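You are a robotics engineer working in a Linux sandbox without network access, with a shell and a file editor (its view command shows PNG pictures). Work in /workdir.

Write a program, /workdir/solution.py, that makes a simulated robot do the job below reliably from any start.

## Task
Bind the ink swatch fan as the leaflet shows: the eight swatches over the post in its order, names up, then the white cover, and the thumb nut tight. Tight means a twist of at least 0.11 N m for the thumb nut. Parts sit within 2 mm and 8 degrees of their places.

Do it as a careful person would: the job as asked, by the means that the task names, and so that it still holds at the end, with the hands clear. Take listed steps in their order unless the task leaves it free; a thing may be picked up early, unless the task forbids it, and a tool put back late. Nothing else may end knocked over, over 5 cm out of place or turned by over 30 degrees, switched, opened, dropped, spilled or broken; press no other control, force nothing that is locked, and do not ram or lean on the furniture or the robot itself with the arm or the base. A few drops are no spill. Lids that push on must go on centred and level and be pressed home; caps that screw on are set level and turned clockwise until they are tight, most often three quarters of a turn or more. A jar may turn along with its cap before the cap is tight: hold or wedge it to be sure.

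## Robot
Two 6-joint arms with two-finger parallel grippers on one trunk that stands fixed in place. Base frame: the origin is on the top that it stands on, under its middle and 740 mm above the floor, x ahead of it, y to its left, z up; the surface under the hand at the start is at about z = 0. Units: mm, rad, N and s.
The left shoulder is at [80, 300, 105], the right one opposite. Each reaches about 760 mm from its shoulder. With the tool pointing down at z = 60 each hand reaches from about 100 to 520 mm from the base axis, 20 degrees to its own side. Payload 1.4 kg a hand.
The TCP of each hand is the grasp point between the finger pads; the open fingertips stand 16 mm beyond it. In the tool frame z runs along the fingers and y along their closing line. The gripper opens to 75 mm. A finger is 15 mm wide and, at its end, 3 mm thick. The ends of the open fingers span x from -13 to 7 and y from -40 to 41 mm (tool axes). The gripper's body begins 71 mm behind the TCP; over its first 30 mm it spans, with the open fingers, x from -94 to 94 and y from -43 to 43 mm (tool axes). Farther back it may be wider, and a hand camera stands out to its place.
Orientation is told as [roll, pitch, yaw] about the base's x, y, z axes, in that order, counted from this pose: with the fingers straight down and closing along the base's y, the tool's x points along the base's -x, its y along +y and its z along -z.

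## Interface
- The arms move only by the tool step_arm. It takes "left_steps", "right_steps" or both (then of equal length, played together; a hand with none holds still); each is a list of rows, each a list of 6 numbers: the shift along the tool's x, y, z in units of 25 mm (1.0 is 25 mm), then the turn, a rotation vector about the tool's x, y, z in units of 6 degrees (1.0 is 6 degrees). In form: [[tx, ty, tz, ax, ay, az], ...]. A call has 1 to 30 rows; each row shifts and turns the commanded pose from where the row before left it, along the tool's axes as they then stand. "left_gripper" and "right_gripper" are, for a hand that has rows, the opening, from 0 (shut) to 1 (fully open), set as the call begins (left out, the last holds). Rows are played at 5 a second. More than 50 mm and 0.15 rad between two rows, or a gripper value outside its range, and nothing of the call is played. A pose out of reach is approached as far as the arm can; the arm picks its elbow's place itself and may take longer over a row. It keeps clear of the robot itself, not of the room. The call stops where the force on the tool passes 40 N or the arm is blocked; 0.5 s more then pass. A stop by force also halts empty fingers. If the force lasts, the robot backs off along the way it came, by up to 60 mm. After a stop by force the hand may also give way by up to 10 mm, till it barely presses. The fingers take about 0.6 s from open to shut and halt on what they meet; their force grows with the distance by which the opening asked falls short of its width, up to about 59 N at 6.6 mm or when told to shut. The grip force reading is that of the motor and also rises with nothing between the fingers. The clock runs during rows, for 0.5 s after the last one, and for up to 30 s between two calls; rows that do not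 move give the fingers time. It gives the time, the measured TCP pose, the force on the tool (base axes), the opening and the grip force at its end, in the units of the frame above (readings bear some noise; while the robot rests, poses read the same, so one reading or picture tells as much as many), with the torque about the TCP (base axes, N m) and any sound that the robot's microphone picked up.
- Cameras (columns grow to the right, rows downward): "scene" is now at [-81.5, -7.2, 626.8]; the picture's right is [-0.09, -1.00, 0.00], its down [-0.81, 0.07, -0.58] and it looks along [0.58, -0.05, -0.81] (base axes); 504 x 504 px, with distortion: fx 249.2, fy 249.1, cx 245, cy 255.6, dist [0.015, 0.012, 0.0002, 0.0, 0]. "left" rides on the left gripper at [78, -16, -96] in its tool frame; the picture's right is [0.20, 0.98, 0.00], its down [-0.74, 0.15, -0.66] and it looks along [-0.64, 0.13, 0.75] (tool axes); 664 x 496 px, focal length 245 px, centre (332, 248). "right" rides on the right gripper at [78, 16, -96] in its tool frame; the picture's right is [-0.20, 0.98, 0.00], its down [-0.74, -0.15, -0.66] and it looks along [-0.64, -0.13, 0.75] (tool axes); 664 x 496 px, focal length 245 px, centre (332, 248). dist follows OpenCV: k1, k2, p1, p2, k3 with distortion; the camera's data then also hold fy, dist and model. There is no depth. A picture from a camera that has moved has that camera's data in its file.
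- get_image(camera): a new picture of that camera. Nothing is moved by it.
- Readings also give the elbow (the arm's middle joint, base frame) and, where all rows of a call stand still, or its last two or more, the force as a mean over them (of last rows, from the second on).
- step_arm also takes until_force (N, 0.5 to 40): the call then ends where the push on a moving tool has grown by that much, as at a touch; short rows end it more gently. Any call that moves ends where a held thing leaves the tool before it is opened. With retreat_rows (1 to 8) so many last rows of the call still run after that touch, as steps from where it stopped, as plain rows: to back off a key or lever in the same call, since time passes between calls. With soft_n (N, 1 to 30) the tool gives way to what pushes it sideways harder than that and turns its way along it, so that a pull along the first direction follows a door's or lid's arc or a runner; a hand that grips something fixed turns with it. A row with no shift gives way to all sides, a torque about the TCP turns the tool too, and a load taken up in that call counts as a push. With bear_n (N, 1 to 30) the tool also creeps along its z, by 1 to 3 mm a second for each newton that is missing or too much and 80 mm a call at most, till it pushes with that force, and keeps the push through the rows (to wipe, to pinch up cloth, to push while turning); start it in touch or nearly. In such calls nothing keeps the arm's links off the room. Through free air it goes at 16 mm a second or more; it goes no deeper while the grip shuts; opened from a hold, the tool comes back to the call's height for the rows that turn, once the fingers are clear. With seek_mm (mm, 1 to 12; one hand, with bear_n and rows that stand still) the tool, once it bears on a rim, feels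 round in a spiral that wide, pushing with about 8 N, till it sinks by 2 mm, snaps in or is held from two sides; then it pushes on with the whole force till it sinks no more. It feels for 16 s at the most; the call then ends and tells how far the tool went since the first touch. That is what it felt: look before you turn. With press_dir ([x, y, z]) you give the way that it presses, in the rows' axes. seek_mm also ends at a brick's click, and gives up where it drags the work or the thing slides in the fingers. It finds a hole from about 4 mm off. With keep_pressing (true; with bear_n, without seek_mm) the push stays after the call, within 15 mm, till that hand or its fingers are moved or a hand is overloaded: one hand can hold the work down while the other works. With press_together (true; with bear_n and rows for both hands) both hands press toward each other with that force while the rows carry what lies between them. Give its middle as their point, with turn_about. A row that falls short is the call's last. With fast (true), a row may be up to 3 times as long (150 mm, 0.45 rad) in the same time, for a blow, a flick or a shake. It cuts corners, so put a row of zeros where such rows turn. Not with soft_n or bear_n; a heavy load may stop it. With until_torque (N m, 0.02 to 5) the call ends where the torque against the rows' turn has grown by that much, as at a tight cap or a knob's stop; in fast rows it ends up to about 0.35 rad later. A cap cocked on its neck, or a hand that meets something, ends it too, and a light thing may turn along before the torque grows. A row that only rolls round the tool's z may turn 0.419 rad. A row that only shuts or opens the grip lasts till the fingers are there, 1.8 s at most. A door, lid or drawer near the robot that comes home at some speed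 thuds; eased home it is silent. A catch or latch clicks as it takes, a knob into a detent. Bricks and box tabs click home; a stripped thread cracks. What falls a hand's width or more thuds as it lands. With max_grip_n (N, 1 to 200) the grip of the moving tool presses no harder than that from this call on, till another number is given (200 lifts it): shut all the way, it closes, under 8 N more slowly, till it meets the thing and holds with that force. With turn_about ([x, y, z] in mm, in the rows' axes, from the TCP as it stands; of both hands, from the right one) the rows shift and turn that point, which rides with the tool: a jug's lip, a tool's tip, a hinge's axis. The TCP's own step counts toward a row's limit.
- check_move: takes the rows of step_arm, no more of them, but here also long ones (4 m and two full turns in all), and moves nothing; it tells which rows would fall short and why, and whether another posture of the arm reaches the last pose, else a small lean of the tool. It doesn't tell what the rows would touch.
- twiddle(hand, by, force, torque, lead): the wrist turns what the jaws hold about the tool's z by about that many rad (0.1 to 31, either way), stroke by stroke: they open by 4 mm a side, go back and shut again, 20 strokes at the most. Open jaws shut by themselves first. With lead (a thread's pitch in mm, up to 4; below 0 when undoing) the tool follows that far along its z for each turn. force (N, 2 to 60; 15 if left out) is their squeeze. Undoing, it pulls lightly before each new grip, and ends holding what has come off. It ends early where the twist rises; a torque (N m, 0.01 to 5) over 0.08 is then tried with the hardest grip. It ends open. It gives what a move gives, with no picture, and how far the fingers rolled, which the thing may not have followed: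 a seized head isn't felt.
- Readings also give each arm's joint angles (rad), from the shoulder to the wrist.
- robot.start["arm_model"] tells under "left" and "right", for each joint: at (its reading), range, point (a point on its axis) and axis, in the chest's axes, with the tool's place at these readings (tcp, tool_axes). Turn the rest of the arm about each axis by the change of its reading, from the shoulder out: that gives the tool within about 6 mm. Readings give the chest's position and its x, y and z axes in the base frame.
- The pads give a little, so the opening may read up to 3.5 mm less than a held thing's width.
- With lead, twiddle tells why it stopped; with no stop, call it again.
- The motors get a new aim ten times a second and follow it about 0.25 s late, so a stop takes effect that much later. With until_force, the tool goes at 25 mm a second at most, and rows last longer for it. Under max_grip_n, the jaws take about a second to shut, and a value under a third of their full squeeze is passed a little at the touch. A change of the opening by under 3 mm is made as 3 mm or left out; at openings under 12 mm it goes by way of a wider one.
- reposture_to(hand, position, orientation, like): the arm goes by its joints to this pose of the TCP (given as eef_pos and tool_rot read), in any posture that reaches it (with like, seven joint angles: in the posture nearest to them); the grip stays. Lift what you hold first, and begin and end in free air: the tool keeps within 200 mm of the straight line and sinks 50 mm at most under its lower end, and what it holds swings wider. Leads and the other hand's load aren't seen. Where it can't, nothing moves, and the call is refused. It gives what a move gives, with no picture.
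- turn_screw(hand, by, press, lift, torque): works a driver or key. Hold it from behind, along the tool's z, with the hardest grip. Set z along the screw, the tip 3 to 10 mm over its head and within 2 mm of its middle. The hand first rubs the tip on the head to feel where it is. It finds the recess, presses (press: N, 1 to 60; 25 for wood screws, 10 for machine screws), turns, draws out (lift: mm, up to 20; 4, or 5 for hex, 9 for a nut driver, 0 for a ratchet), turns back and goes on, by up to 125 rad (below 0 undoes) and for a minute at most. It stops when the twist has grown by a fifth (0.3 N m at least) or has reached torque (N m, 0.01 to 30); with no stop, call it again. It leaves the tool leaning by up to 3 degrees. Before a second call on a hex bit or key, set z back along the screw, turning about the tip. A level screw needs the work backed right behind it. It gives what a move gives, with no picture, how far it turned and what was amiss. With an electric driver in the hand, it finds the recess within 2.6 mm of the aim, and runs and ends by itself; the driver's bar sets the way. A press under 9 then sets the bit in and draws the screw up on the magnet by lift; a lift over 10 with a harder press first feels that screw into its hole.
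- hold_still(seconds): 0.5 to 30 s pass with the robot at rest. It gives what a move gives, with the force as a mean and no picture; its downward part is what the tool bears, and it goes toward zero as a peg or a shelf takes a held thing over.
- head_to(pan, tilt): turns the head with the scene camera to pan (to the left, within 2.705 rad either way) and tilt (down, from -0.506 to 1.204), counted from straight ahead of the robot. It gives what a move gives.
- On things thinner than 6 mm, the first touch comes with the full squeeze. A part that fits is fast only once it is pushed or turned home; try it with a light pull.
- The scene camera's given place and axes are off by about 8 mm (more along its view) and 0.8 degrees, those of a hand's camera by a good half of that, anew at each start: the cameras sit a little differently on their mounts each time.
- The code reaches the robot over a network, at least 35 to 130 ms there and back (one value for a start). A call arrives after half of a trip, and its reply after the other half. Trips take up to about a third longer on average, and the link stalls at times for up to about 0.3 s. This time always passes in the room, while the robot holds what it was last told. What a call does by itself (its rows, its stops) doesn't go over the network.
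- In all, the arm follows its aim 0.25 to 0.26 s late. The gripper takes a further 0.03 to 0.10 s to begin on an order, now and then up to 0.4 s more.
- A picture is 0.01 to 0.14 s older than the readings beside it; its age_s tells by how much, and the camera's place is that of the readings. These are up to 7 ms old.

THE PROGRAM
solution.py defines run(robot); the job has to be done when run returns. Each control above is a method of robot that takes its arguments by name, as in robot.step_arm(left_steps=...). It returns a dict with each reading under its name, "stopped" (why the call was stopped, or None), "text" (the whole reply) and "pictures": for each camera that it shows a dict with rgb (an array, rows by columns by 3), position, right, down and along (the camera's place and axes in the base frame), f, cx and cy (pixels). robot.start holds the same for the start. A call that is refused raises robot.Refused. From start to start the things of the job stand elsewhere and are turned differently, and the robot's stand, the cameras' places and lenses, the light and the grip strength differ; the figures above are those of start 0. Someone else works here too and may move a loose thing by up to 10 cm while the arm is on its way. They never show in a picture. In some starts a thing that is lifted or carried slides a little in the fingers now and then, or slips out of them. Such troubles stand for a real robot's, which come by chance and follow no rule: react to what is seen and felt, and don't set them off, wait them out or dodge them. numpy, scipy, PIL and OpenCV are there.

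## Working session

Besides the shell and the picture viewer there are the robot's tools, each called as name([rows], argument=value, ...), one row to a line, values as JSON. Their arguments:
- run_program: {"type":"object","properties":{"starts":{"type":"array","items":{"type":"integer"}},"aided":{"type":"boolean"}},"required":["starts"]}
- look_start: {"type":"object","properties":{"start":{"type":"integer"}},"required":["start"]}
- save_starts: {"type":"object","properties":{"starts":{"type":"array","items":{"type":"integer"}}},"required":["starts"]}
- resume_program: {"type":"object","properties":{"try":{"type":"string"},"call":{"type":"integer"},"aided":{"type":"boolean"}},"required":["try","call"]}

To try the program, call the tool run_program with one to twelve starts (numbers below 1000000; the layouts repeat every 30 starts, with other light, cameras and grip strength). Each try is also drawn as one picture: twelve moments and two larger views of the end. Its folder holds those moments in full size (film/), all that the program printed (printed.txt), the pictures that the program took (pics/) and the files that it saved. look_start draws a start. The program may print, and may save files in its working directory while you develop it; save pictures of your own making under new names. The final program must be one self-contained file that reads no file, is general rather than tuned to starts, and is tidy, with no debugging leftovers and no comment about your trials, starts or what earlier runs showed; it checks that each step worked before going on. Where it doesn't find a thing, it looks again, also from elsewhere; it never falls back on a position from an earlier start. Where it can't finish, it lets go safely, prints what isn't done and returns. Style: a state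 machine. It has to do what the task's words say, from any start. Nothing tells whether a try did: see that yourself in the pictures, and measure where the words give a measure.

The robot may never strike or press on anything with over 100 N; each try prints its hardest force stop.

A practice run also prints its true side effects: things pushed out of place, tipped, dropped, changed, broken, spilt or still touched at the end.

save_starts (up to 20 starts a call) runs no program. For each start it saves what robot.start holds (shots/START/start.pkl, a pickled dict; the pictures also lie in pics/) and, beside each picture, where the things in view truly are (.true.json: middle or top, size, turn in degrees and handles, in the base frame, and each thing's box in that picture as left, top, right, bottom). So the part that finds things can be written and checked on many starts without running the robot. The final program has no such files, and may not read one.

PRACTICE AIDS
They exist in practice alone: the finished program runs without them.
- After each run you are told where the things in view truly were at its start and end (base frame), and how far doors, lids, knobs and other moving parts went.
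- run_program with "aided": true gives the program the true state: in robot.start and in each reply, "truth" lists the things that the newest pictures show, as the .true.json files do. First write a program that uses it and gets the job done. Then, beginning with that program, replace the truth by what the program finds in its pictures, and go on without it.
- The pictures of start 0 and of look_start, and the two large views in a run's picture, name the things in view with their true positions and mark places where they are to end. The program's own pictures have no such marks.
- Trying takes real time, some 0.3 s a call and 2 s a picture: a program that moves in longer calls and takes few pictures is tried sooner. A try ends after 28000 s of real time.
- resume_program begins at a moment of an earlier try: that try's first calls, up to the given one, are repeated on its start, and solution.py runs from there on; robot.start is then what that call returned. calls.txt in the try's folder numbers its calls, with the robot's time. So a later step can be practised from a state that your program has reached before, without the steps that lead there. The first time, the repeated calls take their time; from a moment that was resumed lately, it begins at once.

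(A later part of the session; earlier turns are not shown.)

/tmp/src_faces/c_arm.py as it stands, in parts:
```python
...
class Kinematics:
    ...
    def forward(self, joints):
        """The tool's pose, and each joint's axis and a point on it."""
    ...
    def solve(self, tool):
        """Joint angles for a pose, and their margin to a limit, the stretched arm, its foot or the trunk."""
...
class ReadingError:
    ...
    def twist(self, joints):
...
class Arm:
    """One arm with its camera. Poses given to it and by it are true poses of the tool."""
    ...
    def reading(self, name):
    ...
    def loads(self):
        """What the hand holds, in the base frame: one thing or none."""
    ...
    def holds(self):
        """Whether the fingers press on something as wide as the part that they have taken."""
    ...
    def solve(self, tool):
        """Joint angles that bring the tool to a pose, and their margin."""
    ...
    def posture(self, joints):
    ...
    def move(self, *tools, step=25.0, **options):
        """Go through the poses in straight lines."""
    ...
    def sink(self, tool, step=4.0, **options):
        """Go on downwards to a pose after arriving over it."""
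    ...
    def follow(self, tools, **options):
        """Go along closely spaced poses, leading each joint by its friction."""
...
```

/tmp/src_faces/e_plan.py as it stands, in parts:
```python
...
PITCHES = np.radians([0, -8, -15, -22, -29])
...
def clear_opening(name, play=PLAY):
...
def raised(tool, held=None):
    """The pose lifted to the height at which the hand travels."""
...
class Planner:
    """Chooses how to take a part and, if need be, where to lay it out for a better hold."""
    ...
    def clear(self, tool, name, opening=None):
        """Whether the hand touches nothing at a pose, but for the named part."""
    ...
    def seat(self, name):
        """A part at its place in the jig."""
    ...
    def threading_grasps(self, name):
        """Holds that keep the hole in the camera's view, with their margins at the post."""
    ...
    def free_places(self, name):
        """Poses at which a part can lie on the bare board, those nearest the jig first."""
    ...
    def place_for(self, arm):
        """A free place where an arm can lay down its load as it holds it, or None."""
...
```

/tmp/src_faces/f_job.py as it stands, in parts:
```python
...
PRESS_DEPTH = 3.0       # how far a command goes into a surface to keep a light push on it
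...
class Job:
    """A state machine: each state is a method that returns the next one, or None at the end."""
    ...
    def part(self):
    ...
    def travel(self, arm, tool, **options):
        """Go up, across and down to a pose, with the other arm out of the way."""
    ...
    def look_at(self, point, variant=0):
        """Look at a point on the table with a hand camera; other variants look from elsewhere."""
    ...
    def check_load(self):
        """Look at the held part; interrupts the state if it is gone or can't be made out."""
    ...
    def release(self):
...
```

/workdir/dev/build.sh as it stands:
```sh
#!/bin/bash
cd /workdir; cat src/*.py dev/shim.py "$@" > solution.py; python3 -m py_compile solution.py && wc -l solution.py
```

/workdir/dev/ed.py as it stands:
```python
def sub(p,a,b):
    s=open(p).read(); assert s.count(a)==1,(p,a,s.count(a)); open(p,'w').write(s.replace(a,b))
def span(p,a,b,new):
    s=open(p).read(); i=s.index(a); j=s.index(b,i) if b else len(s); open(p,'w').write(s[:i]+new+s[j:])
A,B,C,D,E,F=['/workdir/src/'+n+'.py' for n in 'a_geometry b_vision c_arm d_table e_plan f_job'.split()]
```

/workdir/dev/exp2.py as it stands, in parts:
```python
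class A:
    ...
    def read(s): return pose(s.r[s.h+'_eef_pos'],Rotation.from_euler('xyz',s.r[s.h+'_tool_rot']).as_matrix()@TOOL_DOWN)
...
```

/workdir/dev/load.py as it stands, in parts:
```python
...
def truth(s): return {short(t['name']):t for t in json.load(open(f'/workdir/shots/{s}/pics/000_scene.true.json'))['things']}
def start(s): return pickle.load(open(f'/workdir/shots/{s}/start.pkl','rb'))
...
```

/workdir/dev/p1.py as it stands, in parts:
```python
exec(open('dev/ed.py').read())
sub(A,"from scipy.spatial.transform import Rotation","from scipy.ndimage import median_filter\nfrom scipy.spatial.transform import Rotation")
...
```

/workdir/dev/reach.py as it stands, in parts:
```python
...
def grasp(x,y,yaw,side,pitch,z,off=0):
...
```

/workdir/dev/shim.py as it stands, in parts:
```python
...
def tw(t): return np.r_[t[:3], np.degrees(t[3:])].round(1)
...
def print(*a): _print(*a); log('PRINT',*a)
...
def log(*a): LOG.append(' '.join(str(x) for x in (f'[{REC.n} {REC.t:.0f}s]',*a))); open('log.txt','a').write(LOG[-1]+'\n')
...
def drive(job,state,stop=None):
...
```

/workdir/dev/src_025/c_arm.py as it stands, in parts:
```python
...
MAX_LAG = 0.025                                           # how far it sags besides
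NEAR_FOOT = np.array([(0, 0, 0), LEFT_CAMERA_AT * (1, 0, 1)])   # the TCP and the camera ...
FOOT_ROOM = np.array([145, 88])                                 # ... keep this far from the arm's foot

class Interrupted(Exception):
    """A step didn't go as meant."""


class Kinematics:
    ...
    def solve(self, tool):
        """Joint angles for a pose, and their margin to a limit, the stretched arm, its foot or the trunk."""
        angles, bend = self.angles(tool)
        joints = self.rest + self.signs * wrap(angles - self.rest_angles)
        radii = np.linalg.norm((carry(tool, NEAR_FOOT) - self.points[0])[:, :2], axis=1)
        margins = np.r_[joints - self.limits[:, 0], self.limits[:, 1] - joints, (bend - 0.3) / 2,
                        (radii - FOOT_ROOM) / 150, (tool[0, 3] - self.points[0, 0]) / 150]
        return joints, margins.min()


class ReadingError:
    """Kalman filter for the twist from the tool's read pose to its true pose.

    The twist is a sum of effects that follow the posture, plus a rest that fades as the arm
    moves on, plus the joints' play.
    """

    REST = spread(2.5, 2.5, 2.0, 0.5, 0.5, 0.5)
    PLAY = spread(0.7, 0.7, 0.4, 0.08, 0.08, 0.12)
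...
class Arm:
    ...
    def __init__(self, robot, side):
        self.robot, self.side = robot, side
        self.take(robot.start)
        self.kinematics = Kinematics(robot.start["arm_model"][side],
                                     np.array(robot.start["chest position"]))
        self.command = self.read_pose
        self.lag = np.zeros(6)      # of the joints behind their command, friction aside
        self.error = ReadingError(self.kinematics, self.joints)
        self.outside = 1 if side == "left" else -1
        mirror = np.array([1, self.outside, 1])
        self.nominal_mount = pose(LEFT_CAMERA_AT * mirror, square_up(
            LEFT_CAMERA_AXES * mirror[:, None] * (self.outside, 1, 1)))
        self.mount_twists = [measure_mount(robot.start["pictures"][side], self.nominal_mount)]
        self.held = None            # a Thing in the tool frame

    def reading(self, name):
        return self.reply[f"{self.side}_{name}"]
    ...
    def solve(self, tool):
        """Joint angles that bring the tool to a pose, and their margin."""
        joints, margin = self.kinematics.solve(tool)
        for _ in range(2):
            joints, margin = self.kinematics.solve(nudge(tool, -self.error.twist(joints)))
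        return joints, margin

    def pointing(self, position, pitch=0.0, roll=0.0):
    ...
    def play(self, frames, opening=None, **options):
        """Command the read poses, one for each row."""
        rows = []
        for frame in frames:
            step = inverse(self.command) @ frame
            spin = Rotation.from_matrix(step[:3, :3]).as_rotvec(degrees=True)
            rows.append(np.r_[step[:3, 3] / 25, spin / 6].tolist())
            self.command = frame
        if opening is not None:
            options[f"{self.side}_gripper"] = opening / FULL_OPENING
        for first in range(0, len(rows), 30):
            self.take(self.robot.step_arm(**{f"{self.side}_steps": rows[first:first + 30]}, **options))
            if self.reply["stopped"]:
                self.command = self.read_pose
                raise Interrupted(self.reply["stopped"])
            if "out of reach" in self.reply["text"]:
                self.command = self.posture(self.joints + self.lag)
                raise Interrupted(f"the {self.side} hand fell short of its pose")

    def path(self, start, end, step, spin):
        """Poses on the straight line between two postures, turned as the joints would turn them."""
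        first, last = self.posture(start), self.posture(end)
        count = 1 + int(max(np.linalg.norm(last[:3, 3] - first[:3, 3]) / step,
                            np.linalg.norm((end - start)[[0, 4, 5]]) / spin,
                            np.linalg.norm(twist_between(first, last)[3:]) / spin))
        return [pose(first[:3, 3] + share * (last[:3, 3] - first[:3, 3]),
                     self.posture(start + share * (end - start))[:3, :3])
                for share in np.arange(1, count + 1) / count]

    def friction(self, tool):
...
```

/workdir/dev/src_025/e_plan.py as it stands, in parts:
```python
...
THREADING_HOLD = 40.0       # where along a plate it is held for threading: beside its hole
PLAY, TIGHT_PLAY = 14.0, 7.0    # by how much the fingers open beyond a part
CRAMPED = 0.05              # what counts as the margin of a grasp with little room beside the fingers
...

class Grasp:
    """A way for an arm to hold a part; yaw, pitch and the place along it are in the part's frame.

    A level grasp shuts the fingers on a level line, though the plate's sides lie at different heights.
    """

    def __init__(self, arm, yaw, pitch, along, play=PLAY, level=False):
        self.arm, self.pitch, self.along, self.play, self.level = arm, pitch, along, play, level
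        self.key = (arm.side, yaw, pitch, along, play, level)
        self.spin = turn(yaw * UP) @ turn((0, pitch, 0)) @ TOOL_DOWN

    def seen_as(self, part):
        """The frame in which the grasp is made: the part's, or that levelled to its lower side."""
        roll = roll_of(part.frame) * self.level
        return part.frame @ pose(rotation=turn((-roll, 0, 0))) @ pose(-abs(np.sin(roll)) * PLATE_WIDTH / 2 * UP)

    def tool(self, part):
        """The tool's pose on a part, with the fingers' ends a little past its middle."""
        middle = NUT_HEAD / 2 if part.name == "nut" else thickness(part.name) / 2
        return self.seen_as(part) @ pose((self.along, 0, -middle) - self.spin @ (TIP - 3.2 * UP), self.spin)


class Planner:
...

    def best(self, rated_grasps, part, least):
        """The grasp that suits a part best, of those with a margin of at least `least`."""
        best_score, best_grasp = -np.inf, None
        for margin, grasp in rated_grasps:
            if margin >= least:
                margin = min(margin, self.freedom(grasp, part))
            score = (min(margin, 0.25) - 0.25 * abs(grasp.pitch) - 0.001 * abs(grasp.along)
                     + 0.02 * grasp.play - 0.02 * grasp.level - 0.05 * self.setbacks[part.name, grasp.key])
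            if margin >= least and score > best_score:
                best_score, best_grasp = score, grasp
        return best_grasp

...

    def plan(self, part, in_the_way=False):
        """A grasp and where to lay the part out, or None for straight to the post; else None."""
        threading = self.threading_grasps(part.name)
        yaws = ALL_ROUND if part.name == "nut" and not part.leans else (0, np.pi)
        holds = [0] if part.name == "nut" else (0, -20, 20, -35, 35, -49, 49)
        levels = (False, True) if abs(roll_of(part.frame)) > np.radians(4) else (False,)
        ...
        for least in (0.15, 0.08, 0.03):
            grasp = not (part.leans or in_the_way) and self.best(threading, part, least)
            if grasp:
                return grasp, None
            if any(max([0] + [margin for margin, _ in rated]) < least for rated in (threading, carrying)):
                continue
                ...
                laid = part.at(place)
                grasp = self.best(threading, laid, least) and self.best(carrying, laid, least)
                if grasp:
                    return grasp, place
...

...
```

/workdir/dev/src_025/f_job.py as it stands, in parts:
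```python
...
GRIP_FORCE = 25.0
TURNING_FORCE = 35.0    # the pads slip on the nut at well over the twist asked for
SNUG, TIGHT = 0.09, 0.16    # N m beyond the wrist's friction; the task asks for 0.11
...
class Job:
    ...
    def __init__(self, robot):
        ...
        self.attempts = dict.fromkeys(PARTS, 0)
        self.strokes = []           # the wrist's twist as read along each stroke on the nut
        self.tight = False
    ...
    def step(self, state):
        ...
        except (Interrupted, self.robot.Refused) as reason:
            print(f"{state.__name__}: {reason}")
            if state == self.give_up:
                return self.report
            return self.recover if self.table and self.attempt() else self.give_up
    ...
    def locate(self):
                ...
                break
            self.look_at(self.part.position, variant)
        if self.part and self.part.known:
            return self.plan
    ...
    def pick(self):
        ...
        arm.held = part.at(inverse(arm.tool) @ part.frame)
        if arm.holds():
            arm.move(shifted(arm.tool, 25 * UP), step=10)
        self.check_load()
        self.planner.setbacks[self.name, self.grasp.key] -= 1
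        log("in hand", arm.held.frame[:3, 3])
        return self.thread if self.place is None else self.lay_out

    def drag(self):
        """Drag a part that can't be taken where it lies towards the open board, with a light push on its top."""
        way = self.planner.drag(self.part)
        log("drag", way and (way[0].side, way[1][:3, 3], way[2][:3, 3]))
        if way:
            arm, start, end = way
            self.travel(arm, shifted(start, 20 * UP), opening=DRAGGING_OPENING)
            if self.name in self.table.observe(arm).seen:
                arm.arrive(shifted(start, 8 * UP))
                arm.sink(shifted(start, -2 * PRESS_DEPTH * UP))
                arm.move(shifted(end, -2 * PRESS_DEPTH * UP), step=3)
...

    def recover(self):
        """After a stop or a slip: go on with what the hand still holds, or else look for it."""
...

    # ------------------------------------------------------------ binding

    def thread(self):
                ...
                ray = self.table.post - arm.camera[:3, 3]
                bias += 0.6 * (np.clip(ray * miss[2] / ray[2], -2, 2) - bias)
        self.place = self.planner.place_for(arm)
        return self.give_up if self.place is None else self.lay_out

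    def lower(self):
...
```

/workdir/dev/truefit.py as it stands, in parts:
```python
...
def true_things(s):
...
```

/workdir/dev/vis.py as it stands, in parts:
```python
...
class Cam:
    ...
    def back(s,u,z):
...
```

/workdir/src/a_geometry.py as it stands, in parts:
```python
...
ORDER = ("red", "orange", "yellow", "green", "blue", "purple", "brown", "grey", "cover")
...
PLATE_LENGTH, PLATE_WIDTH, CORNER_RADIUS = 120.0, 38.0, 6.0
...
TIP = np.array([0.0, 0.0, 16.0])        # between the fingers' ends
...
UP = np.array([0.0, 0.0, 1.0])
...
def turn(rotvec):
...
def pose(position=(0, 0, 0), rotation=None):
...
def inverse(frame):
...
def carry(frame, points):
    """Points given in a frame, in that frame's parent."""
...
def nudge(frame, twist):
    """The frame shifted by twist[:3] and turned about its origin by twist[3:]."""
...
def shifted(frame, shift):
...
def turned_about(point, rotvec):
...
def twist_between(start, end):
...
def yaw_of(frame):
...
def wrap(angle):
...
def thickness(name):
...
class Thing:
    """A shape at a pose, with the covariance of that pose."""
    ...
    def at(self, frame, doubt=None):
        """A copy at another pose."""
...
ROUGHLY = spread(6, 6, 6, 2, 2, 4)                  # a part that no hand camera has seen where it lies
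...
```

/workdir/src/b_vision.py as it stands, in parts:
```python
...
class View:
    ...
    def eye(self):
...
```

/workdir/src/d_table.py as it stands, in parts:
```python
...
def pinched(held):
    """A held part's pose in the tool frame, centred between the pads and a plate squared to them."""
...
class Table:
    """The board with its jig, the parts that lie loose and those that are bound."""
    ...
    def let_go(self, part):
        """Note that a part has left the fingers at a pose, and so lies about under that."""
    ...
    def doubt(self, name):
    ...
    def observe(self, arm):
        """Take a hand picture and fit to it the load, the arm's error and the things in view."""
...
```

```bash
cd /workdir; python3 dev/t_plan.py > /tmp/plan_before.txt 2>&1; cat > dev/p2.py <<'EOF'
exec(open('dev/ed.py').read())
span(C,"NEAR_FOOT =","class Interrupted",'''HAND_POINTS = np.array([(0, 0, 0), (78, 0, -96), (-78, 0, -96)])    # the TCP, the camera, the gripper's back
FOOT_ROOM = np.array([145, 88, 0])                                  # how far each keeps from the arms' feet
RISKY = 0.04    # what counts as the margin of a pose that the robot may refuse for being close to itself


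''')
span(C,'''        """Joint angles for a pose, and their margin to a limit, the stretched''','''class ReadingError''','''        """Joint angles for a pose, and their margin to a limit, the stretched arm, the feet or the trunk."""
        angles, bend = self.angles(tool)
        joints = self.rest + self.signs * wrap(angles - self.rest_angles)
        hand = np.abs(carry(tool, HAND_POINTS)[:, 1]) * 1j + carry(tool, HAND_POINTS)[:, 0] - self.foot
        margins = np.r_[joints - self.limits[:, 0], self.limits[:, 1] - joints, (bend - 0.3) / 2,
                        (np.abs(hand) - FOOT_ROOM)[:2] / 150, hand.real[0] / 150,
                        RISKY + np.maximum(hand.real - 10, 0) / 300]
        return joints, margins.min()

    def within_limits(self, tool):
        """The pose, turned about the TCP as far as it takes to keep every joint in its range."""
        for _ in range(3):
            joints = self.solve(tool)[0]
            allowed = np.clip(joints, *self.limits.T)
            if (allowed != joints).any():
                tool = pose(tool[:3, 3], self.forward(allowed)[0][:3, :3])
        return tool


''')
sub(C,'''        hand = np.abs(carry(tool, HAND_POINTS)[:, 1]) * 1j + carry(tool, HAND_POINTS)[:, 0] - self.foot
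        margins = np.r_[joints - self.limits[:, 0], self.limits[:, 1] - joints, (bend - 0.3) / 2,
                        (np.abs(hand) - FOOT_ROOM)[:2] / 150, hand.real[0] / 150,
                        RISKY + np.maximum(hand.real - 10, 0) / 300]
''','''        x, y, _ = carry(tool, HAND_POINTS).T
        ahead, beside = x - self.points[0, 0], np.abs(y) - abs(self.points[0, 1])
        margins = np.r_[joints - self.limits[:, 0], self.limits[:, 1] - joints, (bend - 0.3) / 2,
                        (np.hypot(ahead, beside)[:2] - FOOT_ROOM) / 150, ahead[0] / 150,
                        RISKY + np.maximum(ahead - 10, 0) / 300]
''')
sub(C,"FOOT_ROOM = np.array([145, 88, 0])                                  # how far each keeps from the arms' feet",
      "FOOT_ROOM = np.array([145, 88])     # how far the first two keep from the arms' feet")
sub(C,'''        self.held = None            # a Thing in the tool frame
''','''        self.held = None            # a Thing in the tool frame
        self.shortfalls = []        # postures that the arm didn't get to
''')
sub(C,'''            joints, margin = self.kinematics.solve(nudge(tool, -self.error.twist(joints)))
        return joints, margin
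''','''            joints, margin = self.kinematics.solve(nudge(tool, -self.error.twist(joints)))
        return joints, min([margin] + [RISKY + np.linalg.norm(joints - other) / 2 for other in self.shortfalls])
''')
sub(C,'''                self.command = self.posture(self.joints + self.lag)
''','''                self.shortfalls.append(self.kinematics.solve(self.command)[0])
                self.command = self.posture(self.joints + self.lag)
''')
sub(C,'''        return [pose(first[:3, 3] + share * (last[:3, 3] - first[:3, 3]),
                     self.posture(start + share * (end - start))[:3, :3])
                for share in np.arange(1, count + 1) / count]
''','''        return [self.kinematics.within_limits(pose(first[:3, 3] + share * (last[:3, 3] - first[:3, 3]),
                                                   self.posture(start + share * (end - start))[:3, :3]))
                for share in np.arange(1, count) / count] + [last]
''')

sub(E,"PLAY, TIGHT_PLAY =",'''TURNING_HOLD = 49.0         # and for turning it over: at an end
SLOPES_OVER = np.radians(np.linspace(75, 3, 25))    # those of a plate that is laid over, once past upright
PLAY, TIGHT_PLAY =''')
sub(E,"class Grasp:",'''def turning_over(held, place):
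    """The tool's poses that stand a held plate on its free end and lay it over, other face up, at a place.

    On the way down the tool turns against the plate, which pivots between the pads.
    """
    underside = -thickness(held.name) * UP
    tool = pose(underside, turn((np.pi, 0, 0))) @ inverse(pinched(held))
    pads = carry(tool, TIP - 3.2 * UP)
    side = np.sign(pads[0])
    foot, axis = underside - (side * PLATE_LENGTH / 2, 0, 0), np.array([0, -side, 0])
    return [place @ turned_about(foot, slope * axis) @ turned_about(pads, 1.7 * (SLOPES_OVER[0] - slope) * axis) @ tool
            for slope in SLOPES_OVER]


class Grasp:''')
sub(E,'''    def best(self, rated_grasps''','''    def turning_grasps(self, plate):
        """Holds at a plate's end, aimed at its other end, by which it can be turned over; with their margins."""
        grasps = [Grasp(arm, yaw, PITCHES[-1], -np.cos(yaw) * TURNING_HOLD) for arm in self.arms for yaw in (0, np.pi)]
        return [(0.15, grasp) for grasp in grasps
                if self.turning_place(grasp.arm, plate.at(inverse(grasp.tool(plate)) @ plate.frame)) is not None]

    def best(self, rated_grasps''')
sub(E,'''    def plan(self, part, in_the_way=False):
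        """A grasp and where to lay the part out, or None for straight to the post; else None."""
        threading = self.threading_grasps(part.name)
''','''    def turning_place(self, arm, held):
        """A free place where an arm can turn over a plate that it holds, or None."""
        arc = np.array(turning_over(held, np.eye(4))[::6])
        for place in self.free_places(held.name):
            tools = place @ arc
            if (all(arm.solve(tool)[1] > 0.12 for tool in (*tools, raised(tools[0], held)))
                    and all(self.clear(shifted(tool, -10 * UP), held.name) for tool in tools[:-1])
                    and self.clear(tools[-1], held.name, clear_opening(held.name) + 8)):
                return place
        return None

    def plan(self, part, in_the_way=False):
        """A grasp, and where to lay the part out unless that grasp serves to thread or turn it; or None."""
        serving = self.turning_grasps(part) if part.face_down else self.threading_grasps(part.name)
''')
sub(E,"self.best(threading, part, least)","self.best(serving, part, least)")
sub(E,"for rated in (threading, carrying)","for rated in (serving, carrying)")
sub(E,"self.best(threading, laid, least)","self.best(serving, laid, least)")

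sub(F,"TURNING_FORCE = 35.0 ","PIVOTING_FORCE = 10.0   # lets a plate turn between the pads\nTURNING_FORCE = 35.0 ")
sub(F,'''        self.strokes = []   ''','''        self.interruptions = 0
        self.strokes = []   ''')
sub(F,'''            print(f"{state.__name__}: {reason}")
''','''            print(f"{state.__name__}: {reason}")
            self.interruptions += 1
''')
sub(F,"            self.look_at(self.part.position, variant)\n        if self.part and","            self.look_at(self.part.position, (variant + self.interruptions) % 3)\n        if self.part and")
sub(F,'''        return self.thread if self.place is None else self.lay_out

''','''        return self.deliver

    def deliver(self):
        """Choose what becomes of the load."""
        if self.place is not None:
            return self.lay_out
        return self.turn_over if self.arm.held.face_down else self.thread

    def set_aside(self):
        """Find a place for a load that has to be taken anew."""
        self.place = self.planner.place_for(self.arm)
        return self.give_up if self.place is None else self.lay_out

''')
sub(F,'''    def recover(self):''','''    def turn_over(self):
        """Stand a plate that lies face down on its free end, and lay it over on its back."""
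        arm = self.arm
        place = self.planner.turning_place(arm, arm.held)
        if place is None:
            return self.set_aside
        standing = turning_over(arm.held, place)[0]
        arm.move(shifted(arm.tool, (raised(standing, arm.held)[2, 3] - arm.tool[2, 3]) * UP))
        self.travel(arm, shifted(standing, 12 * UP))
        self.check_load()
        tools = [shifted(tool, -2 * PRESS_DEPTH * UP) for tool in turning_over(arm.held, place)]
        arm.sink(tools[0], max_grip_n=PIVOTING_FORCE)
        log("standing", place[:3, 3], round(np.degrees(yaw_of(place))), tw(twist_between(tools[0], arm.tool)), arm.reading("ft_force"), arm.reading("grasp_force"), arm.joints)
        self.table.let_go(Thing(self.name, place, ROUGHLY, arm.held.hole_clue))
        arm.held = None
        arm.follow(tools)
        log("laid over", tw(twist_between(tools[-1], arm.tool)), arm.reading("ft_force"), arm.opening)
        self.release()
        self.table.observe(arm)
        log("turned", self.part and (self.part.known, self.part.face_down), self.part and tw(twist_between(place, self.part.frame)))
        return self.locate

    def recover(self):''')
span(F,'''        if arm.holds():
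            arm.move(raised(arm.tool, arm.held), step=10)''','''    # ------------------------------------------------------------ binding''','''        if arm.holds():
            seen = "load" in self.table.observe(arm).seen
            miss = self.miss()
            if miss[2] > -2 or np.linalg.norm(miss[:2]) > 3 or arm.held.face_down:
                arm.move(raised(arm.tool, arm.held), step=10)
                return self.deliver if seen and self.place is None else self.set_aside
            # What is already around the post stays there, as lifting it would take the stack along.
            if self.name == "nut":
                return self.start_nut
        near_post = arm.held and not self.in_the_way and np.linalg.norm(self.miss()[:2]) < 15
        if arm.held and not near_post:
            self.table.let_go(arm.loads[0])
        self.table.doubt(self.name)
        self.release()
        return self.confirm if near_post else self.locate

''')
sub(F,'''                bias += 0.6 * (np.clip(ray * miss[2] / ray[2], -2, 2) - bias)
        self.place = self.planner.place_for(arm)
        return self.give_up if self.place is None else self.lay_out
''','''                bias += 0.6 * (np.clip(ray * miss[2] / ray[2], -2, 2) - bias)
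        return self.set_aside
''')
EOF
python3 dev/p2.py; python3 dev/t_plan.py > /tmp/plan_after.txt 2>&1; cat /tmp/plan_before.txt; echo; cat /tmp/plan_after.txt
```

```text
(320.0, -90.0) ['0.02', '0.25', '0.35', '0.43', '0.51'] red:l-8/40 ora:r-15/-20→(-80,0,90)-8 yel:r0/0→(-80,0,120)-8 gre:l-8/40 blu:r0/0→(-80,0,90)-8 pur:l0/20→(-90,0,180)-8 bro:r0/0→(-80,0,120)-8 gre:r-15/0→(-80,0,90)-8 cov:l-8/40 13.0
(270.0, -40.0) ['0.26', '0.42', '0.55', '0.62', '0.68'] red:l0/40 ora:r-15/-35→(-80,0,90)0 yel:r0/0→(-90,0,135)0 gre:l0/-20→(-80,0,90)0 blu:r0/0→(-80,0,90)0 pur:l0/0→(-90,0,180)0 bro:r0/0→(-90,0,135)0 gre:r-29/0→(-80,0,90)0 cov:l0/40 14.8
(320.0, 10.0) ['0.29', '0.41', '0.52', '0.61', '0.66'] red:l0/40 ora:l0/20→(-80,0,60)0 yel:r0/0→(-90,0,135)0 gre:l0/-20→(-80,0,90)0 blu:r0/0→(-80,0,90)0 pur:l0/20→(-80,0,60)0 bro:l-29/40 gre:l0/20→(-80,0,60)0 cov:l0/40 13.2
(320.0, 60.0) ['0.34', '0.44', '0.52', '0.60', '0.68'] red:l0/40 ora:l0/20→(-80,0,60)0 yel:r0/0→(-90,0,135)0 gre:l0/-20→(-80,0,90)0 blu:r0/-35→(-80,0,90)0 pur:l0/20→(-80,0,60)0 bro:l-22/40 gre:l0/20→(-80,0,60)0 cov:l0/40 11.4
(270.0, 60.0) ['0.38', '0.48', '0.56', '0.64', '0.72'] red:l0/0→(-80,0,90)0 ora:l0/20→(-80,0,60)0 yel:l-29/40 gre:l0/-49→(-80,0,90)0 blu:l0/-20→(-80,0,90)0 pur:l0/20→(-80,0,60)0 bro:l-8/40 gre:l15/49→(-80,0,75)0 cov:l0/40 10.2
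(370.0, 10.0) ['0.20', '0.34', '0.45', '0.51', '0.56'] red:l-8/40 ora:l0/-20→(-80,0,60)-8 yel:r0/0→(-80,0,120)-8 gre:l0/40 blu:r0/-20→(-80,0,90)-8 pur:l0/0→(-80,0,60)-8 bro:r0/49→(-90,0,135)-8 gre:l0/20→(-80,0,60)-8 cov:l-8/40 10.6
(370.0, 60.0) ['0.28', '0.38', '0.46', '0.54', '0.61'] red:l0/40 ora:l0/-35→(-80,0,-120)0 yel:r-15/0→(-80,0,-120)0 gre:l0/40 blu:r-15/0→(-80,0,90)0 pur:l0/-20→(-80,0,-120)0 bro:l-29/40 gre:l0/0→(-80,0,-120)0 cov:l0/40 9.3
(270.0, 10.0) ['0.34', '0.46', '0.57', '0.68', '0.75'] red:l0/40 ora:r-29/-49→(-80,0,90)0 yel:r0/-20→(-90,0,135)0 gre:l0/-49→(-80,0,90)0 blu:l0/40 pur:l0/0→(-90,0,180)0 bro:l-29/40 gre:l15/35→(-90,0,165)0 cov:l0/40 10.4
(320.0, -40.0) ['0.19', '0.35', '0.47', '0.53', '0.60'] red:l-8/40 ora:r-29/-20→(-80,0,90)-8 yel:r0/-20→(-80,0,120)-8 gre:l0/0→(-80,0,90)-8 blu:r0/0→(-80,0,90)-8 pur:l0/20→(-90,0,180)-8 bro:r0/-20→(-80,0,120)-8 gre:r-29/-20→(-80,0,90)-8 cov:l-8/40 11.9
(270.0, -90.0) ['0.14', '0.34', '0.44', '0.52', '0.59'] red:l-8/40 ora:r-15/0→(-80,0,90)-8 yel:r0/-20→(-80,0,120)-8 gre:l-15/0→(-80,0,90)-8 blu:r0/35→(-80,0,90)-8 pur:r29/-49→(-80,0,90)-8 bro:r0/-20→(-80,0,120)-8 gre:r-15/0→(-80,0,90)-8 cov:l-8/40 11.8
(370.0, 110.0) ['0.33', '0.40', '0.46', '0.51', '0.56'] red:l0/40 ora:l0/-20→(-80,0,-120)0 yel:l-29/40 gre:l0/40 blu:r-15/-20→(-80,0,90)0 pur:l0/-20→(-80,0,-120)0 bro:l-15/40 gre:l0/0→(-80,0,-120)0 cov:l0/40 7.9
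(370.0, -40.0) ['0.07', '0.25', '0.35', '0.43', '0.49'] red:l-8/40 ora:r-29/-49→(-80,0,90)-8 yel:r0/20→(-80,0,120)-8 gre:l-8/40 blu:r0/0→(-80,0,90)-8 pur:l0/-20→(-90,0,-165)-8 bro:r0/20→(-80,0,120)-8 gre:r29/-49→(-80,0,105)-8 cov:l-8/40 10.2

(320.0, -90.0) ['0.02', '0.25', '0.35', '0.43', '0.51'] red:l-8/40 ora:r-15/-20→(-80,0,90)-8 yel:r0/0→(-80,0,120)-8 gre:l-8/40 blu:r0/0→(-80,0,90)-8 pur:l0/0→(-90,0,-150)-8 bro:r0/0→(-80,0,120)-8 gre:r-15/0→(-80,0,90)-8 cov:l-8/40 10.1
(270.0, -40.0) ['0.26', '0.42', '0.55', '0.62', '0.68'] red:l0/0→(-80,0,90)0 ora:r-15/-35→(-80,0,90)0 yel:r15/49→(-90,0,-0)0 gre:l0/-20→(-80,0,90)0 blu:r0/20→(-80,0,90)0 pur:l0/20→(-90,0,-0)0 bro:r15/49→(-90,0,-0)0 gre:r-29/35→(-80,0,90)0 cov:l0/40 13.9
(320.0, 10.0) ['0.29', '0.41', '0.52', '0.61', '0.66'] red:l0/40 ora:l0/20→(-80,0,60)0 yel:r0/0→(-90,0,135)0 gre:l0/-20→(-80,0,90)0 blu:r0/0→(-80,0,90)0 pur:l0/20→(-80,0,60)0 bro:l-29/40 gre:l0/20→(-80,0,60)0 cov:l0/40 10.3
(320.0, 60.0) ['0.34', '0.44', '0.52', '0.60', '0.68'] red:l0/40 ora:l0/20→(-80,0,60)0 yel:r0/0→(-90,0,135)0 gre:l0/-20→(-80,0,90)0 blu:r0/-35→(-80,0,90)0 pur:l0/20→(-80,0,60)0 bro:l-22/40 gre:l0/20→(-80,0,60)0 cov:l0/40 10.2
(270.0, 60.0) ['0.38', '0.48', '0.56', '0.64', '0.71'] red:l0/-20→(-80,0,90)0 ora:l0/20→(-80,0,60)0 yel:l-29/40 gre:l0/-49→(-80,0,90)0 blu:l0/0→(-80,0,90)0 pur:l0/20→(-80,0,60)0 bro:l-8/40 gre:l15/49→(-80,0,75)0 cov:l0/40 9.8
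(370.0, 10.0) ['0.20', '0.34', '0.45', '0.51', '0.56'] red:l-8/40 ora:l0/-20→(-80,0,60)-8 yel:r0/0→(-80,0,120)-8 gre:l0/40 blu:r0/-20→(-80,0,90)-8 pur:l0/0→(-80,0,60)-8 bro:r0/49→(-90,0,135)-8 gre:l0/20→(-80,0,60)-8 cov:l-8/40 10.2
(370.0, 60.0) ['0.28', '0.38', '0.46', '0.54', '0.61'] red:l0/40 ora:l0/-35→(-80,0,-120)0 yel:r-15/0→(-80,0,-120)0 gre:l0/40 blu:r-15/0→(-80,0,90)0 pur:l0/-20→(-80,0,-120)0 bro:l-29/40 gre:l0/0→(-80,0,-120)0 cov:l0/40 8.6
(270.0, 10.0) ['0.34', '0.46', '0.57', '0.68', '0.71'] red:l0/-20→(-80,0,90)0 ora:r-29/-49→(-80,0,90)0 yel:r0/20→(-80,60,-135)0 gre:l0/-49→(-80,0,90)0 blu:l0/40 pur:l0/20→(-90,0,15)0 bro:l-29/40 gre:l0/35→(-90,0,15)0 cov:l0/40 15.9
(320.0, -40.0) ['0.19', '0.35', '0.47', '0.53', '0.60'] red:l0/40 ora:r-29/-20→(-80,0,90)-8 yel:r0/-20→(-80,0,120)-8 gre:l0/0→(-80,0,90)-8 blu:r0/0→(-80,0,90)-8 pur:l0/20→(-90,0,180)0 bro:r0/-20→(-80,0,120)-8 gre:r-29/-20→(-80,0,90)-8 cov:l-8/40 11.6
(270.0, -90.0) ['0.14', '0.34', '0.44', '0.52', '0.59'] red:r0/0→(-80,0,90)-8 ora:r-15/0→(-80,0,90)-8 yel:r0/-20→(-80,0,120)-8 gre:l-15/-35→(-80,0,90)-8 blu:r0/35→(-80,0,90)-8 pur:r29/-49→(-80,0,90)-8 bro:r0/-20→(-80,0,120)-8 gre:r-15/35→(-80,0,90)-8 cov:l-8/40 13.4
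(370.0, 110.0) ['0.33', '0.40', '0.46', '0.51', '0.56'] red:l0/40 ora:l0/-20→(-80,0,-120)0 yel:l-29/40 gre:l0/40 blu:r-15/-20→(-80,0,90)0 pur:l0/-20→(-80,0,-120)0 bro:l-15/40 gre:l0/0→(-80,0,-120)0 cov:l0/40 8.2
(370.0, -40.0) ['0.07', '0.25', '0.35', '0.43', '0.49'] red:l-8/40 ora:r-29/-49→(-80,0,90)-8 yel:r0/20→(-80,0,120)-8 gre:l-8/40 blu:r0/0→(-80,0,90)-8 pur:l0/-20→(-90,0,-165)-8 bro:r0/20→(-80,0,120)-8 gre:r29/-49→(-80,0,105)-8 cov:l-8/40 10.8
```

```bash
cd /workdir; python3 - <<'EOF'
exec(open('dev/ed.py').read())
sub(C,"RISKY + np.maximum(ahead - 10, 0) / 300]","RISKY + np.maximum(ahead + 10, 0) / 150]")
EOF
cat > dev/x36.py <<'EOF'
exec(open('dev/truefit.py').read().split("if __name__")[0])
seen=set(); rnd=np.random.default_rng(1)
for s in range(30):
    b=tuple(truth(s)['back']['centre'][:2])
    if b in seen: continue
    seen.add(b); st=start(s)
    class Fake: start=st
    arms=[Arm(Fake,h) for h in('left','right')]; tb=true_things(s); P=Planner(tb,arms)
    k=rnd.integers(0,9)
    for n in ORDER[:k]: tb.bound.append(P.seat(n)); del tb.loose[n]
    n=ORDER[k]; part=tb.loose[n]; part.face_down=True; t0=time.time()
    G=P.turning_grasps(part); o=[(g.arm.side[0],g.along) for m,g in G]; t1=time.time()
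    r=P.plan(part)
    if r is None: o.append('NONE')
    else:
        g,pl=r; o.append(f"{n[:3]}:{g.arm.side[0]}{np.degrees(g.pitch):.0f}/{g.along:.0f}"+('' if pl is None else f"→({pl[0,3]-b[0]:.0f},{pl[1,3]-b[1]:.0f},{np.degrees(yaw_of(pl)):.0f})"))
        if pl is not None: part=tb.loose[n]=part.at(pl); g,pl=P.plan(part); o.append((g.arm.side[0],g.along,pl is None))
        held=part.at(inverse(g.tool(part))@part.frame); pl=P.turning_place(g.arm,held); T=turning_over(held,pl)
        o.append(f"turn at({pl[0,3]-b[0]:.0f},{pl[1,3]-b[1]:.0f},{np.degrees(yaw_of(pl)):.0f})"); o+=[g.arm.solve(t)[0].round(1) for t in (g.tool(part),T[0],T[-1])]
    print(b,*o,round(t1-t0,1),round(time.time()-t1,1),flush=True)
EOF
(python3 dev/t_plan.py > /tmp/plan_after.txt 2>&1 & timeout 550 python3 dev/x36.py; wait); diff <(sed 's/ [0-9.]*$//' /tmp/plan_before.txt) <(sed 's/ [0-9.]*$//' /tmp/plan_after.txt)
```

```text
(320.0, -90.0) ('l', np.float64(-49.0)) ('l', np.float64(49.0)) ('r', np.float64(-49.0)) ('r', np.float64(49.0)) blu:r0/0→(-80,0,90) ('l', np.float64(49.0), True) turn at(-90,60,45) [ 1.   0.2  2.   0.5  1.3 -0.5] [0.7 0.6 1.8 1.2 0.3 1.1] [0.6 0.5 1.8 1.  1.1 1.4] 2.3 7.0
(270.0, -40.0) ('l', np.float64(-49.0)) ('l', np.float64(49.0)) ('r', np.float64(-49.0)) ('r', np.float64(49.0)) blu:r0/0→(-80,0,90) ('l', np.float64(49.0), True) turn at(-80,60,45) [ 1.1 -0.   2.3  0.4  1.3 -0.4] [0.6 0.5 2.  1.2 0.3 1. ] [0.6 0.3 2.1 0.9 1.1 1.3] 2.4 7.5
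(320.0, 10.0) ('l', np.float64(-49.0)) ('l', np.float64(49.0)) ('r', np.float64(-49.0)) ('r', np.float64(49.0)) bro:l-29/49 turn at(-80,60,60) [1.1 0.8 1.1 1.  2.  1. ] [0.4 0.4 2.1 1.2 0.3 1. ] [0.3 0.2 2.2 0.9 1.1 1.3] 2.9 3.9
(320.0, 60.0) ('l', np.float64(-49.0)) ('l', np.float64(49.0)) ('r', np.float64(-49.0)) ('r', np.float64(49.0)) cov:l-29/49 turn at(-90,20,-165) [ 0.2 -0.2  2.4  0.4  1.7  0.2] [ 1.5  0.4  2.2  1.2  2.8 -1. ] [ 1.5  0.1  2.2  0.9  2.  -1.3] 2.3 3.1
(270.0, 60.0) ('l', np.float64(-49.0)) ('l', np.float64(49.0)) red:l0/0→(-80,0,90) ('l', np.float64(49.0), True) turn at(-90,0,60) [ 0.8 -0.3  2.5  0.5  1.2 -0.7] [0.5 0.1 2.5 0.6 0.2 1.5] [ 0.4 -0.   2.4  0.8  1.1  1.5] 2.9 7.6
(370.0, 10.0) ('l', np.float64(-49.0)) ('l', np.float64(49.0)) ('r', np.float64(-49.0)) ('r', np.float64(49.0)) ora:l-29/-49 turn at(-90,0,-120) [0.5 0.2 2.1 0.5 1.8 0.5] [0.5 0.5 2.  0.8 0.2 1.4] [0.5 0.4 1.9 0.9 1.1 1.5] 2.2 3.1
(370.0, 60.0) ('l', np.float64(-49.0)) ('l', np.float64(49.0)) ('r', np.float64(-49.0)) ('r', np.float64(49.0)) gre:l0/0→(-80,0,-120) ('r', np.float64(49.0), True) turn at(-90,0,165) [ 1.   0.2  2.1  0.4  1.5 -0.1] [ 1.4  0.8  1.5  1.2  2.9 -1.3] [ 1.4  0.6  1.5  1.   2.  -1.4] 1.8 5.7
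(270.0, 10.0) ('l', np.float64(-49.0)) ('l', np.float64(49.0)) ('r', np.float64(-49.0)) ('r', np.float64(49.0)) cov:l-29/49 turn at(-80,60,60) [ 0.5 -0.3  2.5  0.5  1.8  0.4] [0.4 0.2 2.4 0.8 0.3 1.3] [0.4 0.  2.4 0.8 1.1 1.4] 2.7 3.8
(320.0, -40.0) ('l', np.float64(-49.0)) ('l', np.float64(49.0)) ('r', np.float64(-49.0)) ('r', np.float64(49.0)) yel:r-29/49 turn at(-100,0,-60) [ 0.3 -0.2  2.4  0.4  1.7  0.2] [0.5 0.3 2.3 0.7 0.2 1.5] [0.4 0.1 2.2 0.8 1.1 1.5] 2.5 2.9
(270.0, -90.0) ('l', np.float64(-49.0)) ('l', np.float64(49.0)) ('r', np.float64(-49.0)) ('r', np.float64(49.0)) yel:r0/-20→(-80,0,120) ('l', np.float64(49.0), True) turn at(-80,60,45) [1.3 0.1 2.1 0.4 1.7 0.2] [0.8 0.4 2.  0.8 0.2 1.4] [0.7 0.3 2.  0.9 1.1 1.5] 2.4 7.3
(370.0, 110.0) ('l', np.float64(-49.0)) ('l', np.float64(49.0)) gre:l0/0→(-80,0,-105) ('l', np.float64(-49.0), True) turn at(-90,0,15) [ 0.4  0.1  2.2  0.8  1.1 -1.5] [ 1.3  0.1  2.5  0.3  2.9 -1.8] [ 1.3  0.   2.3  0.8  2.  -1.6] 2.7 6.9
(370.0, -40.0) ('l', np.float64(-49.0)) ('l', np.float64(49.0)) ('r', np.float64(-49.0)) ('r', np.float64(49.0)) gre:l0/49→(-80,0,90) ('l', np.float64(49.0), True) turn at(-90,0,-165) [ 0.8  0.2  2.   0.5  1.2 -0.7] [ 1.4  0.7  1.6  1.1  2.9 -1.3] [ 1.4  0.6  1.7  1.   2.  -1.5] 1.8 5.6
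2c2
< (270.0, -40.0) ['0.26', '0.42', '0.55', '0.62', '0.68'] red:l0/40 ora:r-15/-35→(-80,0,90)0 yel:r0/0→(-90,0,135)0 gre:l0/-20→(-80,0,90)0 blu:r0/0→(-80,0,90)0 pur:l0/0→(-90,0,180)0 bro:r0/0→(-90,0,135)0 gre:r-29/0→(-80,0,90)0 cov:l0/40
---
> (270.0, -40.0) ['0.26', '0.42', '0.55', '0.62', '0.68'] red:l0/40 ora:r-15/-35→(-80,0,90)0 yel:r0/0→(-90,0,135)0 gre:l0/-20→(-80,0,90)0 blu:r0/0→(-80,0,90)0 pur:l0/0→(-90,0,-150)0 bro:r0/0→(-90,0,135)0 gre:r-29/0→(-80,0,90)0 cov:l0/40
8c8
< (270.0, 10.0) ['0.34', '0.46', '0.57', '0.68', '0.75'] red:l0/40 ora:r-29/-49→(-80,0,90)0 yel:r0/-20→(-90,0,135)0 gre:l0/-49→(-80,0,90)0 blu:l0/40 pur:l0/0→(-90,0,180)0 bro:l-29/40 gre:l15/35→(-90,0,165)0 cov:l0/40
---
> (270.0, 10.0) ['0.34', '0.46', '0.57', '0.68', '0.75'] red:l0/40 ora:r-29/-49→(-80,0,90)0 yel:r0/-20→(-90,0,135)0 gre:l0/-49→(-80,0,90)0 blu:l0/40 pur:l0/0→(-90,0,-150)0 bro:l-29/40 gre:l0/20→(-90,0,-150)0 cov:l0/40
```

```bash
cd /workdir; cat > dev/e_flip.py <<'EOF'
def experiment(robot):
    global PARTS
    rnd=np.random.default_rng(int(abs(robot.start['left_eef_pos'][2])*1000))
    PARTS=tuple(str(n) for n in rnd.permutation(ORDER))+('nut',)
    if rnd.random()<0.4: PARTS=('cover',)+tuple(n for n in PARTS if n!='cover')
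    log('order',PARTS)
    job=Job(robot); flipped=set(); read=Table.read_face; over=Job.turn_over
    def read_face(view,plate,occ):
        read(view,plate,occ)
        if plate.name not in flipped: plate.face_down=True
    Table.read_face=staticmethod(read_face)
    def turn_over(self):
        flipped.add(self.name); return over(self)
    Job.turn_over=turn_over
    drive(job,job.survey,lambda j,s:j.table and len(j.table.bound)>=2)
EOF
dev/build.sh dev/e_flip.py
```

```text
2171 solution.py
```

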